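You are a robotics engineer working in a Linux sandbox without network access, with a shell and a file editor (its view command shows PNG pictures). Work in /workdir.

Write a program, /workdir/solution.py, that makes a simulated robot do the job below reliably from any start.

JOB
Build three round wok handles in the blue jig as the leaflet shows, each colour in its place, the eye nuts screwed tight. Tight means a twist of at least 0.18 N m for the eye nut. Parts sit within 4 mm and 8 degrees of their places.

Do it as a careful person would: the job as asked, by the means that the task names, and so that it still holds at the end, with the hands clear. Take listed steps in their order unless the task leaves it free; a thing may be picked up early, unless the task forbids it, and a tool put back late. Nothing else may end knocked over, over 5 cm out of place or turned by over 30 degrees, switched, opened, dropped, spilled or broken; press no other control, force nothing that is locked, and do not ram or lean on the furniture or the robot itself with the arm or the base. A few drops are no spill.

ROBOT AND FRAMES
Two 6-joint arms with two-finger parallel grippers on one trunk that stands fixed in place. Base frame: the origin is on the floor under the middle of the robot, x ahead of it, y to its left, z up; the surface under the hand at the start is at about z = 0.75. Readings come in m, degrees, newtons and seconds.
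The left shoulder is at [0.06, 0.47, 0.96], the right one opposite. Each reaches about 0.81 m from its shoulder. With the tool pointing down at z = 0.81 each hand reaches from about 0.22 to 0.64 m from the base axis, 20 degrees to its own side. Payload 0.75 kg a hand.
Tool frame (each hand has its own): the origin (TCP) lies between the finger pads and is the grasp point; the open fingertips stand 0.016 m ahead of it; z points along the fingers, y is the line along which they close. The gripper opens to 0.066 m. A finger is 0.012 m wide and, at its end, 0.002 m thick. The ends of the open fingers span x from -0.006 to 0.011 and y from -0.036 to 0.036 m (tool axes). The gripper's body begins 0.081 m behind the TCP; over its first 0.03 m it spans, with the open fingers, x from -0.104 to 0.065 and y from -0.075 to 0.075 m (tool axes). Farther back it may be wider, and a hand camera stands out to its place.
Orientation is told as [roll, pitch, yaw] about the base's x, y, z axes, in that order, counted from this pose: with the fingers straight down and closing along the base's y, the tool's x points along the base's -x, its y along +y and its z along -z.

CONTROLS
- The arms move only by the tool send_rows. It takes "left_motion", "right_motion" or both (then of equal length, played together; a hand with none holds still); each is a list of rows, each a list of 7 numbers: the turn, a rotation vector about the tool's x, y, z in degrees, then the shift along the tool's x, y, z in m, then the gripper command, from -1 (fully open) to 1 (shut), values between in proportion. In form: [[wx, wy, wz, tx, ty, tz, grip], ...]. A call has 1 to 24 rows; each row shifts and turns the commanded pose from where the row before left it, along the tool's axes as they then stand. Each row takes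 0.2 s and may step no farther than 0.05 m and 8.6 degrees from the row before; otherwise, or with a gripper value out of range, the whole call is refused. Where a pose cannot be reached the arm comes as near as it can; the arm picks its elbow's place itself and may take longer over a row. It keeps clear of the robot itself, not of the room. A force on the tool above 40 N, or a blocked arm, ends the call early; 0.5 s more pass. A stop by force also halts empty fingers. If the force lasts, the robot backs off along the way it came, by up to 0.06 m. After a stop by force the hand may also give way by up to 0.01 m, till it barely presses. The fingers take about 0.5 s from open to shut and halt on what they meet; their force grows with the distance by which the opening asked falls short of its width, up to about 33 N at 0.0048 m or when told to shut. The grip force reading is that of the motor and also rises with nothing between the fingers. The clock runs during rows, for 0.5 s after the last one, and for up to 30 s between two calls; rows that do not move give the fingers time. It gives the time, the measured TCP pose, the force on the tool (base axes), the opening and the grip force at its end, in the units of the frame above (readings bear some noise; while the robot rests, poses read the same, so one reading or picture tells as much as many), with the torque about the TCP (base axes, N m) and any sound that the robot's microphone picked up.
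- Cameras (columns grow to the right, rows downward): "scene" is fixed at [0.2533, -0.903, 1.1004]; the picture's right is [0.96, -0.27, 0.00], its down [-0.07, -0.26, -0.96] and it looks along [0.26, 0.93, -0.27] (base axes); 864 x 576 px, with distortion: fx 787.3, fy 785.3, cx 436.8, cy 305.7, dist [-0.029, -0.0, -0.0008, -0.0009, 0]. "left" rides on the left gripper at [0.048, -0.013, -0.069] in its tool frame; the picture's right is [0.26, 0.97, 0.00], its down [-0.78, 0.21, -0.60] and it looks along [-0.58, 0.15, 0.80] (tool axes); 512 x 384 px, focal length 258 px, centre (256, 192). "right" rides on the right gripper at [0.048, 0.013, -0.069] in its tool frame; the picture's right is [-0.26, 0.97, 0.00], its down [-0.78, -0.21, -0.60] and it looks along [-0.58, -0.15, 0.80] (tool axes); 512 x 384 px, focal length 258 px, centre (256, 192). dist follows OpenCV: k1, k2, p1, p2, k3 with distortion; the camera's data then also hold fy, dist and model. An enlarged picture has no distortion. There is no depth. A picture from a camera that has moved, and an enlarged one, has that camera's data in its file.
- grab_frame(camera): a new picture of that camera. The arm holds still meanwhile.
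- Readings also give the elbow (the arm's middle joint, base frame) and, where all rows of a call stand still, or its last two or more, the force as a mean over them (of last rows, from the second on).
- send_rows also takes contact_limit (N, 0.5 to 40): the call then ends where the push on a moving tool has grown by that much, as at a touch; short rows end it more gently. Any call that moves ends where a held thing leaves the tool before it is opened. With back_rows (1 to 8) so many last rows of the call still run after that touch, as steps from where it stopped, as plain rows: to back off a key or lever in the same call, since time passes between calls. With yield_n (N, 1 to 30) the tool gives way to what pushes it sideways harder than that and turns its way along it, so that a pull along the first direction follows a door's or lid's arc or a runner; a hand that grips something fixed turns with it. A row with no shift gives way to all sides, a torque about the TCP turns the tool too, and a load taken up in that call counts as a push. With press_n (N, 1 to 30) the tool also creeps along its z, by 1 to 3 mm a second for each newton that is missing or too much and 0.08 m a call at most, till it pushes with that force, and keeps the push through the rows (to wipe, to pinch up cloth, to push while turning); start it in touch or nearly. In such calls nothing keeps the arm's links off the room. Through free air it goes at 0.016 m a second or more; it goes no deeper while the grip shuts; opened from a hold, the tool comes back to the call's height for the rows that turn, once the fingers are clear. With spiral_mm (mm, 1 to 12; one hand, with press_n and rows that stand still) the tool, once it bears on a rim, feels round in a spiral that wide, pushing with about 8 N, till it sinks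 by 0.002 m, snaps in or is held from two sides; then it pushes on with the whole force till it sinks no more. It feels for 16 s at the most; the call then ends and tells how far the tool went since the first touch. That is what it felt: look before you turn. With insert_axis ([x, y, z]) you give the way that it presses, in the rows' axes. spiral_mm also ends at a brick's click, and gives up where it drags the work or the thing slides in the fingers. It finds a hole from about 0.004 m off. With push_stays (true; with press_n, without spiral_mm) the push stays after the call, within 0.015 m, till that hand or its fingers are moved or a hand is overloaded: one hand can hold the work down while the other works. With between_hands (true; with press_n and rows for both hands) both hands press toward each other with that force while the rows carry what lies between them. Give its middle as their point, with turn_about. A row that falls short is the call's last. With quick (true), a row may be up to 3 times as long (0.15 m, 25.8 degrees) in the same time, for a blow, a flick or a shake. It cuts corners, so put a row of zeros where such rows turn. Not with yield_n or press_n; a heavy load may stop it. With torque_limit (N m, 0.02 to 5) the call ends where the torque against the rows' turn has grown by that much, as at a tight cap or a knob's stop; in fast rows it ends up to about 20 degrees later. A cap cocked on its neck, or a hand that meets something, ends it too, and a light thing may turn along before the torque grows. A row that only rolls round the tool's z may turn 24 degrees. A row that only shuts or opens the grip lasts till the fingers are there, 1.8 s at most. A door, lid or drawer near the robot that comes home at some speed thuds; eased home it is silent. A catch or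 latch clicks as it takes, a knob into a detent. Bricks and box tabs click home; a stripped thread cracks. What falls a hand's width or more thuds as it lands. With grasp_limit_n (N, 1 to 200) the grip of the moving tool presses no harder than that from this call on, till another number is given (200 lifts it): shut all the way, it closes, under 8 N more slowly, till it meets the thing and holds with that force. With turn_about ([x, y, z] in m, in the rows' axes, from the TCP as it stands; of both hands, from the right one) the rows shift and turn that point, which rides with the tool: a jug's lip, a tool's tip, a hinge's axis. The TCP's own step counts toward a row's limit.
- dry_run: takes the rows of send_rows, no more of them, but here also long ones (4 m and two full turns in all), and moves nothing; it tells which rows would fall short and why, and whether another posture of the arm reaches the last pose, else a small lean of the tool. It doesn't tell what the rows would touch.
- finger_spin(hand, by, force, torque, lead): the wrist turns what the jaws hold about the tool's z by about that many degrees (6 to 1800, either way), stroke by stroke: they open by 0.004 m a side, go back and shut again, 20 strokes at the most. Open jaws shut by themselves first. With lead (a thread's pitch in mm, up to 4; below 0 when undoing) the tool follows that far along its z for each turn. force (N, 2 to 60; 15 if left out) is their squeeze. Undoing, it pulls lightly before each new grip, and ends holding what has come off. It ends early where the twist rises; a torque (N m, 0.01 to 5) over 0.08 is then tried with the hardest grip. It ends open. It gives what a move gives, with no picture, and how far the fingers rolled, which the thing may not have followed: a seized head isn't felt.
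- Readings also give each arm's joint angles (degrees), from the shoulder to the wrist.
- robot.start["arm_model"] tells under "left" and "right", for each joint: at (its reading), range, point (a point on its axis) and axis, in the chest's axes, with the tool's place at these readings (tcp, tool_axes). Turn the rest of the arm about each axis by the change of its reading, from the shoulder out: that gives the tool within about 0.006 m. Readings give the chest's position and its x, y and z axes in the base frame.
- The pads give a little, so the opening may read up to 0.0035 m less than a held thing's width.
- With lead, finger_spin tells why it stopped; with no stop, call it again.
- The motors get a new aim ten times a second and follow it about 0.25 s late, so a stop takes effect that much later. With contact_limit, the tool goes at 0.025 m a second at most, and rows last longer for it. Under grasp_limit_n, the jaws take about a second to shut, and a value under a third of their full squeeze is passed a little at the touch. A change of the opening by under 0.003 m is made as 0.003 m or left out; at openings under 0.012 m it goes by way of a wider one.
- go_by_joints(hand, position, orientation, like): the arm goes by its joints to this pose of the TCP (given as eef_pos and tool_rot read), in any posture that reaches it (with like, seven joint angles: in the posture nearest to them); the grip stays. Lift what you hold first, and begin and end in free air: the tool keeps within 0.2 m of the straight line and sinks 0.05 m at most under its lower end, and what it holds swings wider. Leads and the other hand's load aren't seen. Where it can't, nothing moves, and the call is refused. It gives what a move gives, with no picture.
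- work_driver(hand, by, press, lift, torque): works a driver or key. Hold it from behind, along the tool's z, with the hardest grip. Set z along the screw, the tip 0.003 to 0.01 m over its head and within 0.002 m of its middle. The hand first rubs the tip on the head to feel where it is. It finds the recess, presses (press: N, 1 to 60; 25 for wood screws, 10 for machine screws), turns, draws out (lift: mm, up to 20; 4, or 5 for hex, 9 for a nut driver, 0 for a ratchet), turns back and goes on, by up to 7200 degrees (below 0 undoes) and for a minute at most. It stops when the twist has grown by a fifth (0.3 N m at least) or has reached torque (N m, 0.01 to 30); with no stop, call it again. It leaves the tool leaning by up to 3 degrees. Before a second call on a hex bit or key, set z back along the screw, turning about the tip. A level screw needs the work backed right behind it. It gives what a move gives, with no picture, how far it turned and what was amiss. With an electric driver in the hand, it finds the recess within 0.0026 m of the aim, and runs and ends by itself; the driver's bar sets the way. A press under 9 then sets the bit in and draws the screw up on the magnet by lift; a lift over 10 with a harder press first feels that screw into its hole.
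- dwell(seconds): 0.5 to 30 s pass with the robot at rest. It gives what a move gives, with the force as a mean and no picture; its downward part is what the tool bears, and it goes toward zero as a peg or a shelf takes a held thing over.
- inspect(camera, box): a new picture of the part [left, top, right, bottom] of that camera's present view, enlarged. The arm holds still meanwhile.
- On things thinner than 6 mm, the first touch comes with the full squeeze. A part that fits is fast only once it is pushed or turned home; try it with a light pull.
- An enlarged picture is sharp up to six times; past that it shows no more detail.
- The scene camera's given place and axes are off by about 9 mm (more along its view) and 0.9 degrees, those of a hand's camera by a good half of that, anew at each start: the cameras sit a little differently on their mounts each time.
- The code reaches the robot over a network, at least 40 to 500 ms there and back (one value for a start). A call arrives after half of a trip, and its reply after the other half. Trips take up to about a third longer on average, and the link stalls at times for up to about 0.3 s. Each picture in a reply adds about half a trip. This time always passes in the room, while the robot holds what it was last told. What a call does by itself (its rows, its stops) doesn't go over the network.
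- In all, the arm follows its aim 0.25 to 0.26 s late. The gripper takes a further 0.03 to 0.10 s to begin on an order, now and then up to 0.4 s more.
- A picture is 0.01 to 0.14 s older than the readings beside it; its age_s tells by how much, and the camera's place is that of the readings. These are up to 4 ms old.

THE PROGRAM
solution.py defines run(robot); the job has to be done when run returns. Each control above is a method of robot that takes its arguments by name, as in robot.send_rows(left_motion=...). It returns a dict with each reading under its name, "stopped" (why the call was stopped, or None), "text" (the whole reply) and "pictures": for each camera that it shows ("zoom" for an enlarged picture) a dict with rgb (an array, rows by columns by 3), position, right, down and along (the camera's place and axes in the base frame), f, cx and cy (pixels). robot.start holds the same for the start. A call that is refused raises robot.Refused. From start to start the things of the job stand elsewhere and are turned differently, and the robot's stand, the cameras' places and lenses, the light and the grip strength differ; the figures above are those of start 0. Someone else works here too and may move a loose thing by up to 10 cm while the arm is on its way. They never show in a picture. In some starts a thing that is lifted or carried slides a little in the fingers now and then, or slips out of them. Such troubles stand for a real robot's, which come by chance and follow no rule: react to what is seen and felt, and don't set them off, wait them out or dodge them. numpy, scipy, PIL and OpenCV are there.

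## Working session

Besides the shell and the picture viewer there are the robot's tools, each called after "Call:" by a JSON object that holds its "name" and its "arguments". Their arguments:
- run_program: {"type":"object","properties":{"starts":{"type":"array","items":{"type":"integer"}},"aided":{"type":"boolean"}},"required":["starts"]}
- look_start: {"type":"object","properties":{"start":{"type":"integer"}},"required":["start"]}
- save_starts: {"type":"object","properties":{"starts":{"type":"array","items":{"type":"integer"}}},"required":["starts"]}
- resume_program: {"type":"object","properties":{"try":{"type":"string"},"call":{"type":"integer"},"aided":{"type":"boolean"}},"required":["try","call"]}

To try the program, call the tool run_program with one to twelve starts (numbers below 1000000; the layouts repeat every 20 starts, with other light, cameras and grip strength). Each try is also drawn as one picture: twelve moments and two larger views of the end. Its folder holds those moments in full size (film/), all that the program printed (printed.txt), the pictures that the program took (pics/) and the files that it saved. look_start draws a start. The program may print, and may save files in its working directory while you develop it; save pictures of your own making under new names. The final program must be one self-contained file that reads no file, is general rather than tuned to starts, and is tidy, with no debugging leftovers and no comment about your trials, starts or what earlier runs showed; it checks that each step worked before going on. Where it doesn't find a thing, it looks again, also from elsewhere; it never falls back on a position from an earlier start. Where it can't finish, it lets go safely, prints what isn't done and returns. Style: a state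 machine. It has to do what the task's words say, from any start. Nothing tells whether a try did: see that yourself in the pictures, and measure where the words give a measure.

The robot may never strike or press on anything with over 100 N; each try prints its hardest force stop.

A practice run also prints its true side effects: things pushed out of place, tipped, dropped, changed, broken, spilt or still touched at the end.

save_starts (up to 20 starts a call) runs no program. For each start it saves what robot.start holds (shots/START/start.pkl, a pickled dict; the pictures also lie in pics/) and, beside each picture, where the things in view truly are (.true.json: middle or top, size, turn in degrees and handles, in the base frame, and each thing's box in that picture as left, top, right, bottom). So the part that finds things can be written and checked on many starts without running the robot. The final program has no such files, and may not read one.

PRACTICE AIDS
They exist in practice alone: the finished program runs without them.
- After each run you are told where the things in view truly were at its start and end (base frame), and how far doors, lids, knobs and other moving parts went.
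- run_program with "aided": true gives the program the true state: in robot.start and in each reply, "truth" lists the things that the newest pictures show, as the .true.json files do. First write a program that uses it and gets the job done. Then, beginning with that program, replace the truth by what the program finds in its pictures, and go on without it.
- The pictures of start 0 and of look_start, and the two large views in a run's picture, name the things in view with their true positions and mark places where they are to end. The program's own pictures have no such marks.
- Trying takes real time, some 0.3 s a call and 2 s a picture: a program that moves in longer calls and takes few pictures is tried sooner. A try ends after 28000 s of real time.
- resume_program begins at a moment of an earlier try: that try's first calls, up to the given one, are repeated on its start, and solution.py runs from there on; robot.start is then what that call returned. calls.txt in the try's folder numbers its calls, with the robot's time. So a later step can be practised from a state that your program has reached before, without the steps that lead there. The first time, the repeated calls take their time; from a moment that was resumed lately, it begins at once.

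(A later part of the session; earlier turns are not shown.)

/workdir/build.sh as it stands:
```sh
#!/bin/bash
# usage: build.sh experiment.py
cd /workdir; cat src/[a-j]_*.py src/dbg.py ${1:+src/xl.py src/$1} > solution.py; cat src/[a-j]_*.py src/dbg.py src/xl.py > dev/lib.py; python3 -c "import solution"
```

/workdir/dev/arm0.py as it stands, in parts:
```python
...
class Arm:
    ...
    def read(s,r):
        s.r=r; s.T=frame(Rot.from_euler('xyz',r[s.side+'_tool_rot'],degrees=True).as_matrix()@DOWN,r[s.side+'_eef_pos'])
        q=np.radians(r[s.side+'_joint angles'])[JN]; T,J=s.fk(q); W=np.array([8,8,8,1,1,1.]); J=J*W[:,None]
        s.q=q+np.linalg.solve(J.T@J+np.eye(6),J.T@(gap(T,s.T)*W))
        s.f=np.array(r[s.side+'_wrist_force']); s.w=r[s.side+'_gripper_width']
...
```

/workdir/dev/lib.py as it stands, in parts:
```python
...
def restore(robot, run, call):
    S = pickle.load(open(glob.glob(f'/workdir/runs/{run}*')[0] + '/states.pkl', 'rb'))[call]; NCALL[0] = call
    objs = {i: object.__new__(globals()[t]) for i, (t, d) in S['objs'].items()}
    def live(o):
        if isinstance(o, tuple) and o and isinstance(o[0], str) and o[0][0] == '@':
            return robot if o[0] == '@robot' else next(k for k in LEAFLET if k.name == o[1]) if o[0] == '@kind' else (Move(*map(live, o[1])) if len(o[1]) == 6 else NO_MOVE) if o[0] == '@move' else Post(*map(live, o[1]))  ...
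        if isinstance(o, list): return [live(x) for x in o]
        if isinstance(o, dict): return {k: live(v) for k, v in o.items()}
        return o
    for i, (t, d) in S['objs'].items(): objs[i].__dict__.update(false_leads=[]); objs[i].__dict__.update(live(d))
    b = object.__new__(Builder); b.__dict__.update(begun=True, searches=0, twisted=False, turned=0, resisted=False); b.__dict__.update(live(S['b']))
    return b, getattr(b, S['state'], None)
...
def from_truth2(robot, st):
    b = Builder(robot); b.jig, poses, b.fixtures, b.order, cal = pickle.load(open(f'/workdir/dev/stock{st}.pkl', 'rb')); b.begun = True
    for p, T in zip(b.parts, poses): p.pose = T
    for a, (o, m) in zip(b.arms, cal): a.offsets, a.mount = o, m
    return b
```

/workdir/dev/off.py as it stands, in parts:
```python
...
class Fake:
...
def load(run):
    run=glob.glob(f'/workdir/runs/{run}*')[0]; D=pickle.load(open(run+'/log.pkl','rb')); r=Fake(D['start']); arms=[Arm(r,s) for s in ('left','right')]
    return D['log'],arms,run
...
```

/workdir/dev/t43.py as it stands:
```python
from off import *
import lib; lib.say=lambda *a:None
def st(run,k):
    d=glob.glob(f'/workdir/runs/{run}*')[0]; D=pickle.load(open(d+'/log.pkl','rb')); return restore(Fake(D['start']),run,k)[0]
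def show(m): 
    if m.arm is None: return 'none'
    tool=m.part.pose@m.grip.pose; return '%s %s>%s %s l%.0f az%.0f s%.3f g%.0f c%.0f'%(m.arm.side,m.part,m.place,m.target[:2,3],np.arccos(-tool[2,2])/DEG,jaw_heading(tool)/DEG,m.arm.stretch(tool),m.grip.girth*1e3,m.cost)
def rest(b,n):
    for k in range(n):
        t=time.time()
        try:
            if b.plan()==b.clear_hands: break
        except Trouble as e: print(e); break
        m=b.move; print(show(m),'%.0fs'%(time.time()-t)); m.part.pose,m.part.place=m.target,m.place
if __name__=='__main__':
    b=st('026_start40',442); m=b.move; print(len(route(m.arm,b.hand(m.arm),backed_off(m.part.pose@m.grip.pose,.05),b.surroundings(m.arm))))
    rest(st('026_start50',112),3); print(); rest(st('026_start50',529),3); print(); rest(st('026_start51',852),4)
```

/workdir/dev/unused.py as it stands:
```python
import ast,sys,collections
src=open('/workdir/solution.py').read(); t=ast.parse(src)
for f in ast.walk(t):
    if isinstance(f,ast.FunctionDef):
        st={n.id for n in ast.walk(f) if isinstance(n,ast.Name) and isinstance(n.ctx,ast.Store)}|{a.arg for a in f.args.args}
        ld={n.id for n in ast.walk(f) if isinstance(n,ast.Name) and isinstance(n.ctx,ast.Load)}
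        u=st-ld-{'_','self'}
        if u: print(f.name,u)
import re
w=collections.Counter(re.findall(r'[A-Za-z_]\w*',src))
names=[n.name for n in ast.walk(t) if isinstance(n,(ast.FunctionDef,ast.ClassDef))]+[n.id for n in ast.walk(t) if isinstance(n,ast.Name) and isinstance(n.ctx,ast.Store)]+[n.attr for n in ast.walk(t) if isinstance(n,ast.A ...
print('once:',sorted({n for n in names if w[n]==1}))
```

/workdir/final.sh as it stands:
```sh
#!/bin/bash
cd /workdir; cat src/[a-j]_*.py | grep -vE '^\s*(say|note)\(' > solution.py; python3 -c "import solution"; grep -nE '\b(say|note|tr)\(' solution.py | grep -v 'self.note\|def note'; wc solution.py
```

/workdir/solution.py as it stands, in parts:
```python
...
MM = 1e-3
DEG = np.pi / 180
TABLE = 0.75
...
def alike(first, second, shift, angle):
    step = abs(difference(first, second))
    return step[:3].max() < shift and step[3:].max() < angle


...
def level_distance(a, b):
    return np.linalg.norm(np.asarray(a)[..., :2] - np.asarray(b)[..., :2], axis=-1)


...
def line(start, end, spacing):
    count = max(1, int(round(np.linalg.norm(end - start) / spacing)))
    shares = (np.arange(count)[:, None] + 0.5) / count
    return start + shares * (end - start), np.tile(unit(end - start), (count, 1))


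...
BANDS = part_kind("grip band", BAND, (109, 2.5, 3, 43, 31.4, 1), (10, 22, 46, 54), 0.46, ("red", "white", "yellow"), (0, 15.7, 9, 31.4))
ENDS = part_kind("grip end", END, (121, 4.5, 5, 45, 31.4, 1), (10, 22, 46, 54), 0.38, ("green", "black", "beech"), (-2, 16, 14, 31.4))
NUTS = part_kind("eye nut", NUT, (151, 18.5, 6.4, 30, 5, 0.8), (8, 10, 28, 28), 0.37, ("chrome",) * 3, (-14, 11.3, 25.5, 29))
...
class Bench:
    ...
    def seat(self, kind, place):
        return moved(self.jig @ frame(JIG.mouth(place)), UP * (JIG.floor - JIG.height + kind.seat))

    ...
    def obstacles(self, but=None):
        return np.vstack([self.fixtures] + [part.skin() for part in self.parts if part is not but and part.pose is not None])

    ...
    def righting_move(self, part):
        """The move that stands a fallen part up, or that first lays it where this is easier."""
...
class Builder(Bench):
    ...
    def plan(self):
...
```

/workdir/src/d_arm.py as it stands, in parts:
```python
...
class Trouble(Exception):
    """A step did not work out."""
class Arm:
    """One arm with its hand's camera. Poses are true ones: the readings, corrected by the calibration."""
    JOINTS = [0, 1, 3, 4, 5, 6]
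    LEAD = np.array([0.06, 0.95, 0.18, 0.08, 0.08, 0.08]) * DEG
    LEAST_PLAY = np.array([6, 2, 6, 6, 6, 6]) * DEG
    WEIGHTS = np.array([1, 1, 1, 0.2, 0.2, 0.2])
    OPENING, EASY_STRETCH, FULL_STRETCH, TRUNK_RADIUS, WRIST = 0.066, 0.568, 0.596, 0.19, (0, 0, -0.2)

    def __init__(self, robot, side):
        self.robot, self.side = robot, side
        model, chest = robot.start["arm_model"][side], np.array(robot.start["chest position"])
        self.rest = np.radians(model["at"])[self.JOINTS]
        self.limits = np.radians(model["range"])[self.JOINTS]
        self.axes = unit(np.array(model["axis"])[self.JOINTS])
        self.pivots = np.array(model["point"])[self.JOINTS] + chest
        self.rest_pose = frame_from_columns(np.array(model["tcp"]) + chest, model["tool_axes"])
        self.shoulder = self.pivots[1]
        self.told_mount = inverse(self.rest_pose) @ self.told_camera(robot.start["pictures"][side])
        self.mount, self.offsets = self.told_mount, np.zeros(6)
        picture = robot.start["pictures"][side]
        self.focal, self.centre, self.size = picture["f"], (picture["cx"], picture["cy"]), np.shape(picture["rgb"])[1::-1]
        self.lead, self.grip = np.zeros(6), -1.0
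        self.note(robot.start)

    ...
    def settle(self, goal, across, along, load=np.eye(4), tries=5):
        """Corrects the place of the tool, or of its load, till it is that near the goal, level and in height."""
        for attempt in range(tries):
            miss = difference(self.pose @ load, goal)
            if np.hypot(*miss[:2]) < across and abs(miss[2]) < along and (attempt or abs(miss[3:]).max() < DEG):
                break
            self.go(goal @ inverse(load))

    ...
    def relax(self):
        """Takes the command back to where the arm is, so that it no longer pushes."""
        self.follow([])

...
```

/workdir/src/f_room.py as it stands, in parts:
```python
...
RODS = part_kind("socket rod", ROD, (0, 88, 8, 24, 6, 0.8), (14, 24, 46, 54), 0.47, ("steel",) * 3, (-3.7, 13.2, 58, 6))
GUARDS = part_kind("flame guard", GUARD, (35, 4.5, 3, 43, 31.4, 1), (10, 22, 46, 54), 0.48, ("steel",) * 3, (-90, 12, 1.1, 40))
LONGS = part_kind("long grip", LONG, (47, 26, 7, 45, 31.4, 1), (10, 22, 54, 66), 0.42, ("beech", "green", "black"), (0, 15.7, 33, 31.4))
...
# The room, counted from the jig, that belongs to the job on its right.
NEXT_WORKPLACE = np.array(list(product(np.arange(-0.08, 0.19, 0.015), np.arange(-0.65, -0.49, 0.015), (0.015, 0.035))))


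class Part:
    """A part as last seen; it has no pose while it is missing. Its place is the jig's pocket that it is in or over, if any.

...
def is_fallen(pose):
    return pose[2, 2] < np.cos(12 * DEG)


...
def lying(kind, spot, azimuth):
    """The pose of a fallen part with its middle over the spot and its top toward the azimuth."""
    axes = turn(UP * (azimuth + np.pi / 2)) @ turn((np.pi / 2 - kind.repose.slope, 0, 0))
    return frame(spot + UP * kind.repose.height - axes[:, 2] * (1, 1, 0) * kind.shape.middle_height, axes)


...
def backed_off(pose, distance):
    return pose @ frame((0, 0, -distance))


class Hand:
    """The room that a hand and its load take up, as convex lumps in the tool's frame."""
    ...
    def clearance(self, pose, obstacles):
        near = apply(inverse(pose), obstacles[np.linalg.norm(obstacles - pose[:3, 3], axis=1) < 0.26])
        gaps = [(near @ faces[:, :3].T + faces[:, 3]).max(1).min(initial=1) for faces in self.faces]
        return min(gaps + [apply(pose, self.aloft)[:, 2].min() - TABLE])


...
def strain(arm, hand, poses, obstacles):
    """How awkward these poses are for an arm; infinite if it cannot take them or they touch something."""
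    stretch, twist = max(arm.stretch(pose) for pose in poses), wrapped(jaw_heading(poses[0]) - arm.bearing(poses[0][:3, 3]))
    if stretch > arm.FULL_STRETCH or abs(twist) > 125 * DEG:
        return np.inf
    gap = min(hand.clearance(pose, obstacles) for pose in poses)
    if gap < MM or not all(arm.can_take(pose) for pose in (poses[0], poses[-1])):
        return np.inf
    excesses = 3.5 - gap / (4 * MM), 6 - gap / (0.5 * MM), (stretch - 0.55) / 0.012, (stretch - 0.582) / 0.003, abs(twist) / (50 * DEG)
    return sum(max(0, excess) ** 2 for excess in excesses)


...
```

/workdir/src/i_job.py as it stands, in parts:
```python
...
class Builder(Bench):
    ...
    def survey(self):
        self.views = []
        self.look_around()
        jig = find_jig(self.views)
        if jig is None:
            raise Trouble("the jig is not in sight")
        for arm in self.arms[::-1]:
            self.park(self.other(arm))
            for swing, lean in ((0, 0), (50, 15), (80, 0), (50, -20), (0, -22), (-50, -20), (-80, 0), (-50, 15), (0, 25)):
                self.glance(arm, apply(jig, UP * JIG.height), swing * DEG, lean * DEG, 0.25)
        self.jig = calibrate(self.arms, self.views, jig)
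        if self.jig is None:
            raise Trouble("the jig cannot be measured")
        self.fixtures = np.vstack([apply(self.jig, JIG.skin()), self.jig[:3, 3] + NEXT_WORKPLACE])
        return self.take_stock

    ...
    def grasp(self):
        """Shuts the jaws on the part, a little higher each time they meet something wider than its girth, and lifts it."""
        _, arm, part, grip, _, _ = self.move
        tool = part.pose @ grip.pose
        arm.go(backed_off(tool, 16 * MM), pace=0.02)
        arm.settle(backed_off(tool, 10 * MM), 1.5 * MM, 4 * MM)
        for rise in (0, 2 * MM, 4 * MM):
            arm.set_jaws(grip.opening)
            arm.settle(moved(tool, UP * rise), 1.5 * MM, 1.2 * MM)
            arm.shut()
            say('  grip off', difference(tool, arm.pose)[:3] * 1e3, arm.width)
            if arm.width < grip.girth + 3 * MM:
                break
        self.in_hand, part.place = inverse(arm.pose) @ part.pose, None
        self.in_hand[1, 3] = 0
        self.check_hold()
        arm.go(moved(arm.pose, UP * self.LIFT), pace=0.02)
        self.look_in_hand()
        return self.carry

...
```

```bash
cd /workdir && python3 - <<'E'
import re
def sub(f,a,b):
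    s=open(f).read(); assert s.count(a)==1,(f,a,s.count(a)); open(f,'w').write(s.replace(a,b))
sub('src/f_room.py','np.arange(-0.65, -0.49, 0.015), (0.015, 0.035))))\n','''np.arange(-0.65, -0.49, 0.015), (0.015, 0.035))))
# The front and the top of the robot's own stand.
STAND = np.array([(x, y, z) for x, z in ((0.175, 0.775), (0.175, 0.8), (0.175, 0.825), (0.15, 0.825), (0.125, 0.825))
                  for y in np.arange(-0.62, 0.63, 0.02)])
''')
sub('src/i_job.py','self.jig[:3, 3] + NEXT_WORKPLACE])','self.jig[:3, 3] + NEXT_WORKPLACE, STAND])')
sub('src/i_job.py','''        arm.settle(backed_off(tool, 10 * MM), 1.5 * MM, 4 * MM)
''','''        arm.settle(backed_off(tool, 10 * MM), 1.5 * MM, 4 * MM)
        if not alike(arm.pose, backed_off(tool, 10 * MM), 15 * MM, 12 * DEG):
            arm.dead_ends.append(tool)
            arm.relax()
            raise Trouble("the hand does not get to the %s" % part)
''')
sub('src/d_arm.py','self.lead, self.grip = np.zeros(6), -1.0','self.lead, self.grip, self.dead_ends = np.zeros(6), -1.0, []')
sub('src/d_arm.py','''Poses are true ones: the readings, corrected by the calibration."""''','''Poses are true ones: the readings, corrected by the calibration.

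    Its dead ends are the poses that it was sent to, but did not get to."""''')
sub('src/f_room.py','''    return sum(max(0, excess) ** 2 for excess in excesses)''','''    letdowns = sum(alike(poses[0], end, 25 * MM, 14 * DEG) for end in arm.dead_ends)
    return sum(max(0, excess) ** 2 for excess in excesses) + 40 * letdowns''')
sub('src/dbg.py',"objs[i].__dict__.update(false_leads=[])","objs[i].__dict__.update(false_leads=[], dead_ends=[])")
E
./build.sh; ./final.sh; diff final_v4.py.txt solution.py; cd dev; cat > t72.py <<'E'
from t43 import *
np.set_printoptions(precision=3,suppress=True,linewidth=200)
D=pickle.load(open('/workdir/runs/040_start170/log.pkl','rb'))
def bench(stand,lay=9,upto=(GUARDS,),black=True):
    b=from_truth2(Fake(D['start']),lay)
    for kind in (RODS,)+upto:
        for k,p in enumerate([p for p in b.parts if p.kind is kind]): p.pose,p.place=b.seat(kind,k),k
    if black:
        p=[p for p in b.parts if p.kind is LONGS][2]; p.pose,p.place=b.seat(LONGS,2),2
    if stand: b.fixtures=np.vstack([b.fixtures,STAND])
    return b
def gap(m):
    h=Hand(m.arm,m.grip.opening); return min(h.clearance(backed_off(T@m.grip.pose,d),STAND) for T in (m.part.pose,m.target) for d in (0,.025,.05))
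def chain(b,p):
    for k in range(4):
        if not is_fallen(p.pose): return
        t=time.time(); m=b.righting_move(p)
        if m.arm is None: print('   none'); return
        print('  ',show(m),'stand gap %.0f'%(gap(m)*1e3),'lying' if is_fallen(m.target) else 'upright','%.0fs'%(time.time()-t),flush=True); p.pose=m.target
if __name__=='__main__':
  stand=int(sys.argv[1])
  for spot,az in (((.3,-.208),-13),((.67,-.39),105),((.67,-.39),75)):
    b=bench(stand); p=[p for p in b.parts if p.kind is LONGS][1]; p.pose=lying(LONGS,np.r_[spot,TABLE],az*DEG); print(stand,spot,az); chain(b,p)
E
(timeout 200 python3 t72.py 0 > /tmp/o0 2>&1 & timeout 200 python3 t72.py 1 > /tmp/o1 2>&1; wait); cat /tmp/o0 /tmp/o1
```

```text
  1996  12864 101556 solution.py
464c464,466
<     """One arm with its hand's camera. Poses are true ones: the readings, corrected by the calibration."""
---
>     """One arm with its hand's camera. Poses are true ones: the readings, corrected by the calibration.
> 
>     Its dead ends are the poses that it was sent to, but did not get to."""
484c486
<         self.lead, self.grip = np.zeros(6), -1.0
---
>         self.lead, self.grip, self.dead_ends = np.zeros(6), -1.0, []
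796a799,801
> # The front and the top of the robot's own stand.
> STAND = np.array([(x, y, z) for x, z in ((0.175, 0.775), (0.175, 0.8), (0.175, 0.825), (0.15, 0.825), (0.125, 0.825))
>                   for y in np.arange(-0.62, 0.63, 0.02)])
906c911,912
<     return sum(max(0, excess) ** 2 for excess in excesses)
---
>     letdowns = sum(alike(poses[0], end, 25 * MM, 14 * DEG) for end in arm.dead_ends)
>     return sum(max(0, excess) ** 2 for excess in excesses) + 40 * letdowns
1532c1538
<         self.fixtures = np.vstack([apply(self.jig, JIG.skin()), self.jig[:3, 3] + NEXT_WORKPLACE])
---
>         self.fixtures = np.vstack([apply(self.jig, JIG.skin()), self.jig[:3, 3] + NEXT_WORKPLACE, STAND])
1615a1622,1625
>         if not alike(arm.pose, backed_off(tool, 10 * MM), 15 * MM, 12 * DEG):
>             arm.dead_ends.append(tool)
>             arm.relax()
>             raise Trouble("the hand does not get to the %s" % part)
Traceback (most recent call last):
  File "/workdir/dev/t72.py", line 23, in <module>
    b=bench(stand); p=[p for p in b.parts if p.kind is LONGS][1]; p.pose=lying(LONGS,np.r_[spot,TABLE],az*DEG); print(stand,spot,az); chain(b,p)
  File "/workdir/dev/t72.py", line 5, in bench
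    b=from_truth2(Fake(D['start']),lay)
  File "/workdir/dev/lib.py", line 2119, in from_truth2
    b = Builder(robot); b.jig, poses, b.fixtures, b.order, cal = pickle.load(open(f'/workdir/dev/stock{st}.pkl', 'rb')); b.begun = True
  File "/workdir/dev/lib.py", line 1489, in __init__
    super().__init__(robot)
    ~~~~~~~~~~~~~~~~^^^^^^^
  File "/workdir/dev/lib.py", line 1185, in __init__
    self.arms = [Arm(robot, side) for side in ("left", "right")]
                 ~~~^^^^^^^^^^^^^
  File "/workdir/dev/lib.py", line 482, in __init__
    self.told_mount = inverse(self.rest_pose) @ self.told_camera(robot.start["pictures"][side])
                                                                 ~~~~~~~~~~~~~~~~~~~~~~~^^^^^^
KeyError: 'left'
Traceback (most recent call last):
  File "/workdir/dev/t72.py", line 23, in <module>
    b=bench(stand); p=[p for p in b.parts if p.kind is LONGS][1]; p.pose=lying(LONGS,np.r_[spot,TABLE],az*DEG); print(stand,spot,az); chain(b,p)
  File "/workdir/dev/t72.py", line 5, in bench
    b=from_truth2(Fake(D['start']),lay)
  File "/workdir/dev/lib.py", line 2119, in from_truth2
    b = Builder(robot); b.jig, poses, b.fixtures, b.order, cal = pickle.load(open(f'/workdir/dev/stock{st}.pkl', 'rb')); b.begun = True
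  File "/workdir/dev/lib.py", line 1489, in __init__
    super().__init__(robot)
    ~~~~~~~~~~~~~~~~^^^^^^^
  File "/workdir/dev/lib.py", line 1185, in __init__
    self.arms = [Arm(robot, side) for side in ("left", "right")]
                 ~~~^^^^^^^^^^^^^
  File "/workdir/dev/lib.py", line 482, in __init__
    self.told_mount = inverse(self.rest_pose) @ self.told_camera(robot.start["pictures"][side])
                                                                 ~~~~~~~~~~~~~~~~~~~~~~~^^^^^^
KeyError: 'left'
Traceback (most recent call last):
  File "<stdin>", line 23, in <module>
  File "<stdin>", line 3, in sub
AssertionError: ('src/dbg.py', 'objs[i].__dict__.update(false_leads=[])', 0)
```

```bash
cd /workdir && sed -i 's/update(false_leads=\[\])/update(false_leads=[], dead_ends=[])/' src/xl.py && ./build.sh && ./final.sh && cd dev && sed -i "s#^D=pickle.load.*#D={'start':pickle.load(open('/workdir/shots/9/start.pkl','rb'))}#" t72.py && (timeout 200 python3 t72.py 0 > /tmp/o0 2>&1 & timeout 200 python3 t72.py 1 > /tmp/o1 2>&1; wait); cat /tmp/o0 /tmp/o1
```

```text
  1996  12864 101556 solution.py
0 (0.3, -0.208) -13
   right green long grip>None [ 0.33  -0.144] l46 az-13 s0.314 g31 c3 stand gap -12 upright 2s
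0 (0.67, -0.39) 105
   right green long grip>None [ 0.29  -0.207] l21 az105 s0.558 g31 c18 stand gap 36 lying 2s
   right green long grip>None [0.33  0.136] l43 az49 s0.530 g31 c4 stand gap 23 upright 1s
0 (0.67, -0.39) 75
   right green long grip>None [ 0.33  -0.144] l49 az75 s0.577 g31 c9 stand gap 15 upright 1s
1 (0.3, -0.208) -13
   right green long grip>None [ 0.33  -0.144] l46 az167 s0.452 g31 c8 stand gap 20 upright 1s
1 (0.67, -0.39) 105
   right green long grip>None [ 0.29  -0.207] l21 az105 s0.558 g31 c18 stand gap 36 lying 2s
   right green long grip>None [0.33  0.136] l43 az49 s0.530 g31 c4 stand gap 23 upright 1s
1 (0.67, -0.39) 75
   right green long grip>None [ 0.33  -0.144] l49 az75 s0.577 g31 c9 stand gap 15 upright 1s
```

```bash
cd /workdir/dev && cat > t73.py <<'E'
from t72 import *
mode=sys.argv[1]
if mode=='normal':
    for lay in (0,4,9,13):
        res=[]
        for stand in (0,1):
            b=from_truth2(Fake(D['start']),lay); out=[]
            if stand: b.fixtures=np.vstack([b.fixtures,STAND])
            t=time.time()
            for k in range(30):
                if b.plan()==b.clear_hands: break
                m=b.move; out.append(show(m)); m.part.pose,m.part.place=m.target,m.place
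            res.append(out); dt=time.time()-t
        print(lay,len(res[0]),len(res[1]),'same' if res[0]==res[1] else [(a,c) for a,c in zip(*res) if a!=c][:3],'%.0fs'%dt,flush=True)
else:
    rng=np.random.default_rng(1)
    for n in range(40):
        kind=(LONGS,ENDS,GUARDS,BANDS,NUTS,LONGS)[n%6]; spot=np.r_[rng.uniform(.23,.4),rng.uniform(-.35,.3),TABLE]; az=rng.uniform(0,6.28); line=[]
        for stand in (0,1):
            b=bench(stand,upto=() if kind is GUARDS else (GUARDS,),black=False); p=[p for p in b.parts if p.kind is kind][1]; p.pose=lying(kind,spot,az)
            if level_distance(b.obstacles(p)[b.obstacles(p)[:,0]>.2],spot).min()<.05: break
            gaps=[]
            for k in range(3):
                if not is_fallen(p.pose): break
                m=b.righting_move(p)
                if m.arm is None: gaps.append('NONE'); break
                gaps.append('%.0f/c%.0f'%(gap(m)*1e3,m.cost)); p.pose=m.target
                if kind is GUARDS and abs(m.target[2,2])<.9: break
            line.append(' '.join(gaps))
        if line: print(kind.name,spot[:2],'%.0f'%(az/DEG),' | '.join(line),flush=True)
E
(timeout 170 python3 t73.py normal > /tmp/o0 2>&1 & timeout 170 python3 t73.py fallen > /tmp/o1 2>&1; wait); cat /tmp/o0 /tmp/o1; cd ..; awk 'length>140' solution.py; python3 dev/unused.py 2>&1 | tail -3
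```

```text
0 22 22 same 79s
long grip [0.317 0.268] 52 15/c4 | 15/c4
flame guard [ 0.371 -0.084] 198 10/c8 | 10/c8
grip band [0.235 0.14 ] 194 15/c3 | 15/c3
eye nut [0.286 0.162] 109 25/c21 7/c7 | 25/c21 7/c7
long grip [ 0.307 -0.263] 145 1/c4 | 9/c6
long grip [ 0.265 -0.179] 270 15/c1 | 15/c1
grip end [ 0.278 -0.035] 353 14/c9 | 14/c9
flame guard [0.393 0.121] 195 10/c8 | 10/c8
grip band [ 0.277 -0.246] 349 15/c2 | 15/c2
eye nut [ 0.318 -0.275] 224 43/c22 7/c9 | 43/c22 7/c9
long grip [ 0.237 -0.006] 165 15/c4 | 15/c4
grip end [0.241 0.067] 307 15/c3 | 15/c3
flame guard [ 0.331 -0.181] 302 10/c5 | 10/c5
grip band [ 0.317 -0.018] 271 42/c11 12/c3 | 42/c11 12/c3
eye nut [0.255 0.183] 246 8/c17 7/c7 | 13/c24 5/c14
long grip [ 0.364 -0.225] 289 20/c4 | 20/c4
long grip [ 0.263 -0.297] 308 -18/c4 | 23/c4
flame guard [ 0.277 -0.345] 232 10/c5 | 10/c5
grip band [0.352 0.193] 101 12/c4 | 12/c4
eye nut [0.267 0.066] 290 13/c22 5/c14 | 13/c22 5/c14
long grip [ 0.382 -0.075] 212 50/c19 6/c3 | 50/c19 14/c4
grip end [0.234 0.088] 331 14/c8 | 14/c8
grip band [0.272 0.15 ] 76 2/c2 | 2/c12
eye nut [ 0.371 -0.309] 297 5/c11 | 5/c11
long grip [ 0.258 -0.106] 114 -14/c2 | 23/c3
long grip [ 0.348 -0.234] 143 20/c4 | 20/c4
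grip end [ 0.231 -0.179] 152 5/c13 14/c2 | 19/c15 14/c4
flame guard [0.248 0.062] 137 10/c7 | 10/c7
long grip [0.288 0.003] 71 20/c3 | 20/c3
grip end [ 0.242 -0.182] 275 -9/c13 14/c2 | 15/c16 15/c2
flame guard [ 0.349 -0.266] 135 10/c6 | 10/c6
grip band [0.302 0.082] 164 32/c13 15/c2 | 32/c13 15/c2
edges {'spacing', 'eye'}
lying_room {'grip'}
once: ['__str__', 'run']
```

```bash
cd /workdir && ./final.sh && cp solution.py final_v5.py.txt && cp -r src src_bak11 && md5sum solution.py && grep -nE "open\(|pickle|truth|imwrite" solution.py; ls runs | grep -E "start(22|23)[0-9]$"
```

```text
  1996  12864 101556 solution.py
2d61a2e009d34e48c98ab0ff9ec2cfbd  solution.py
```

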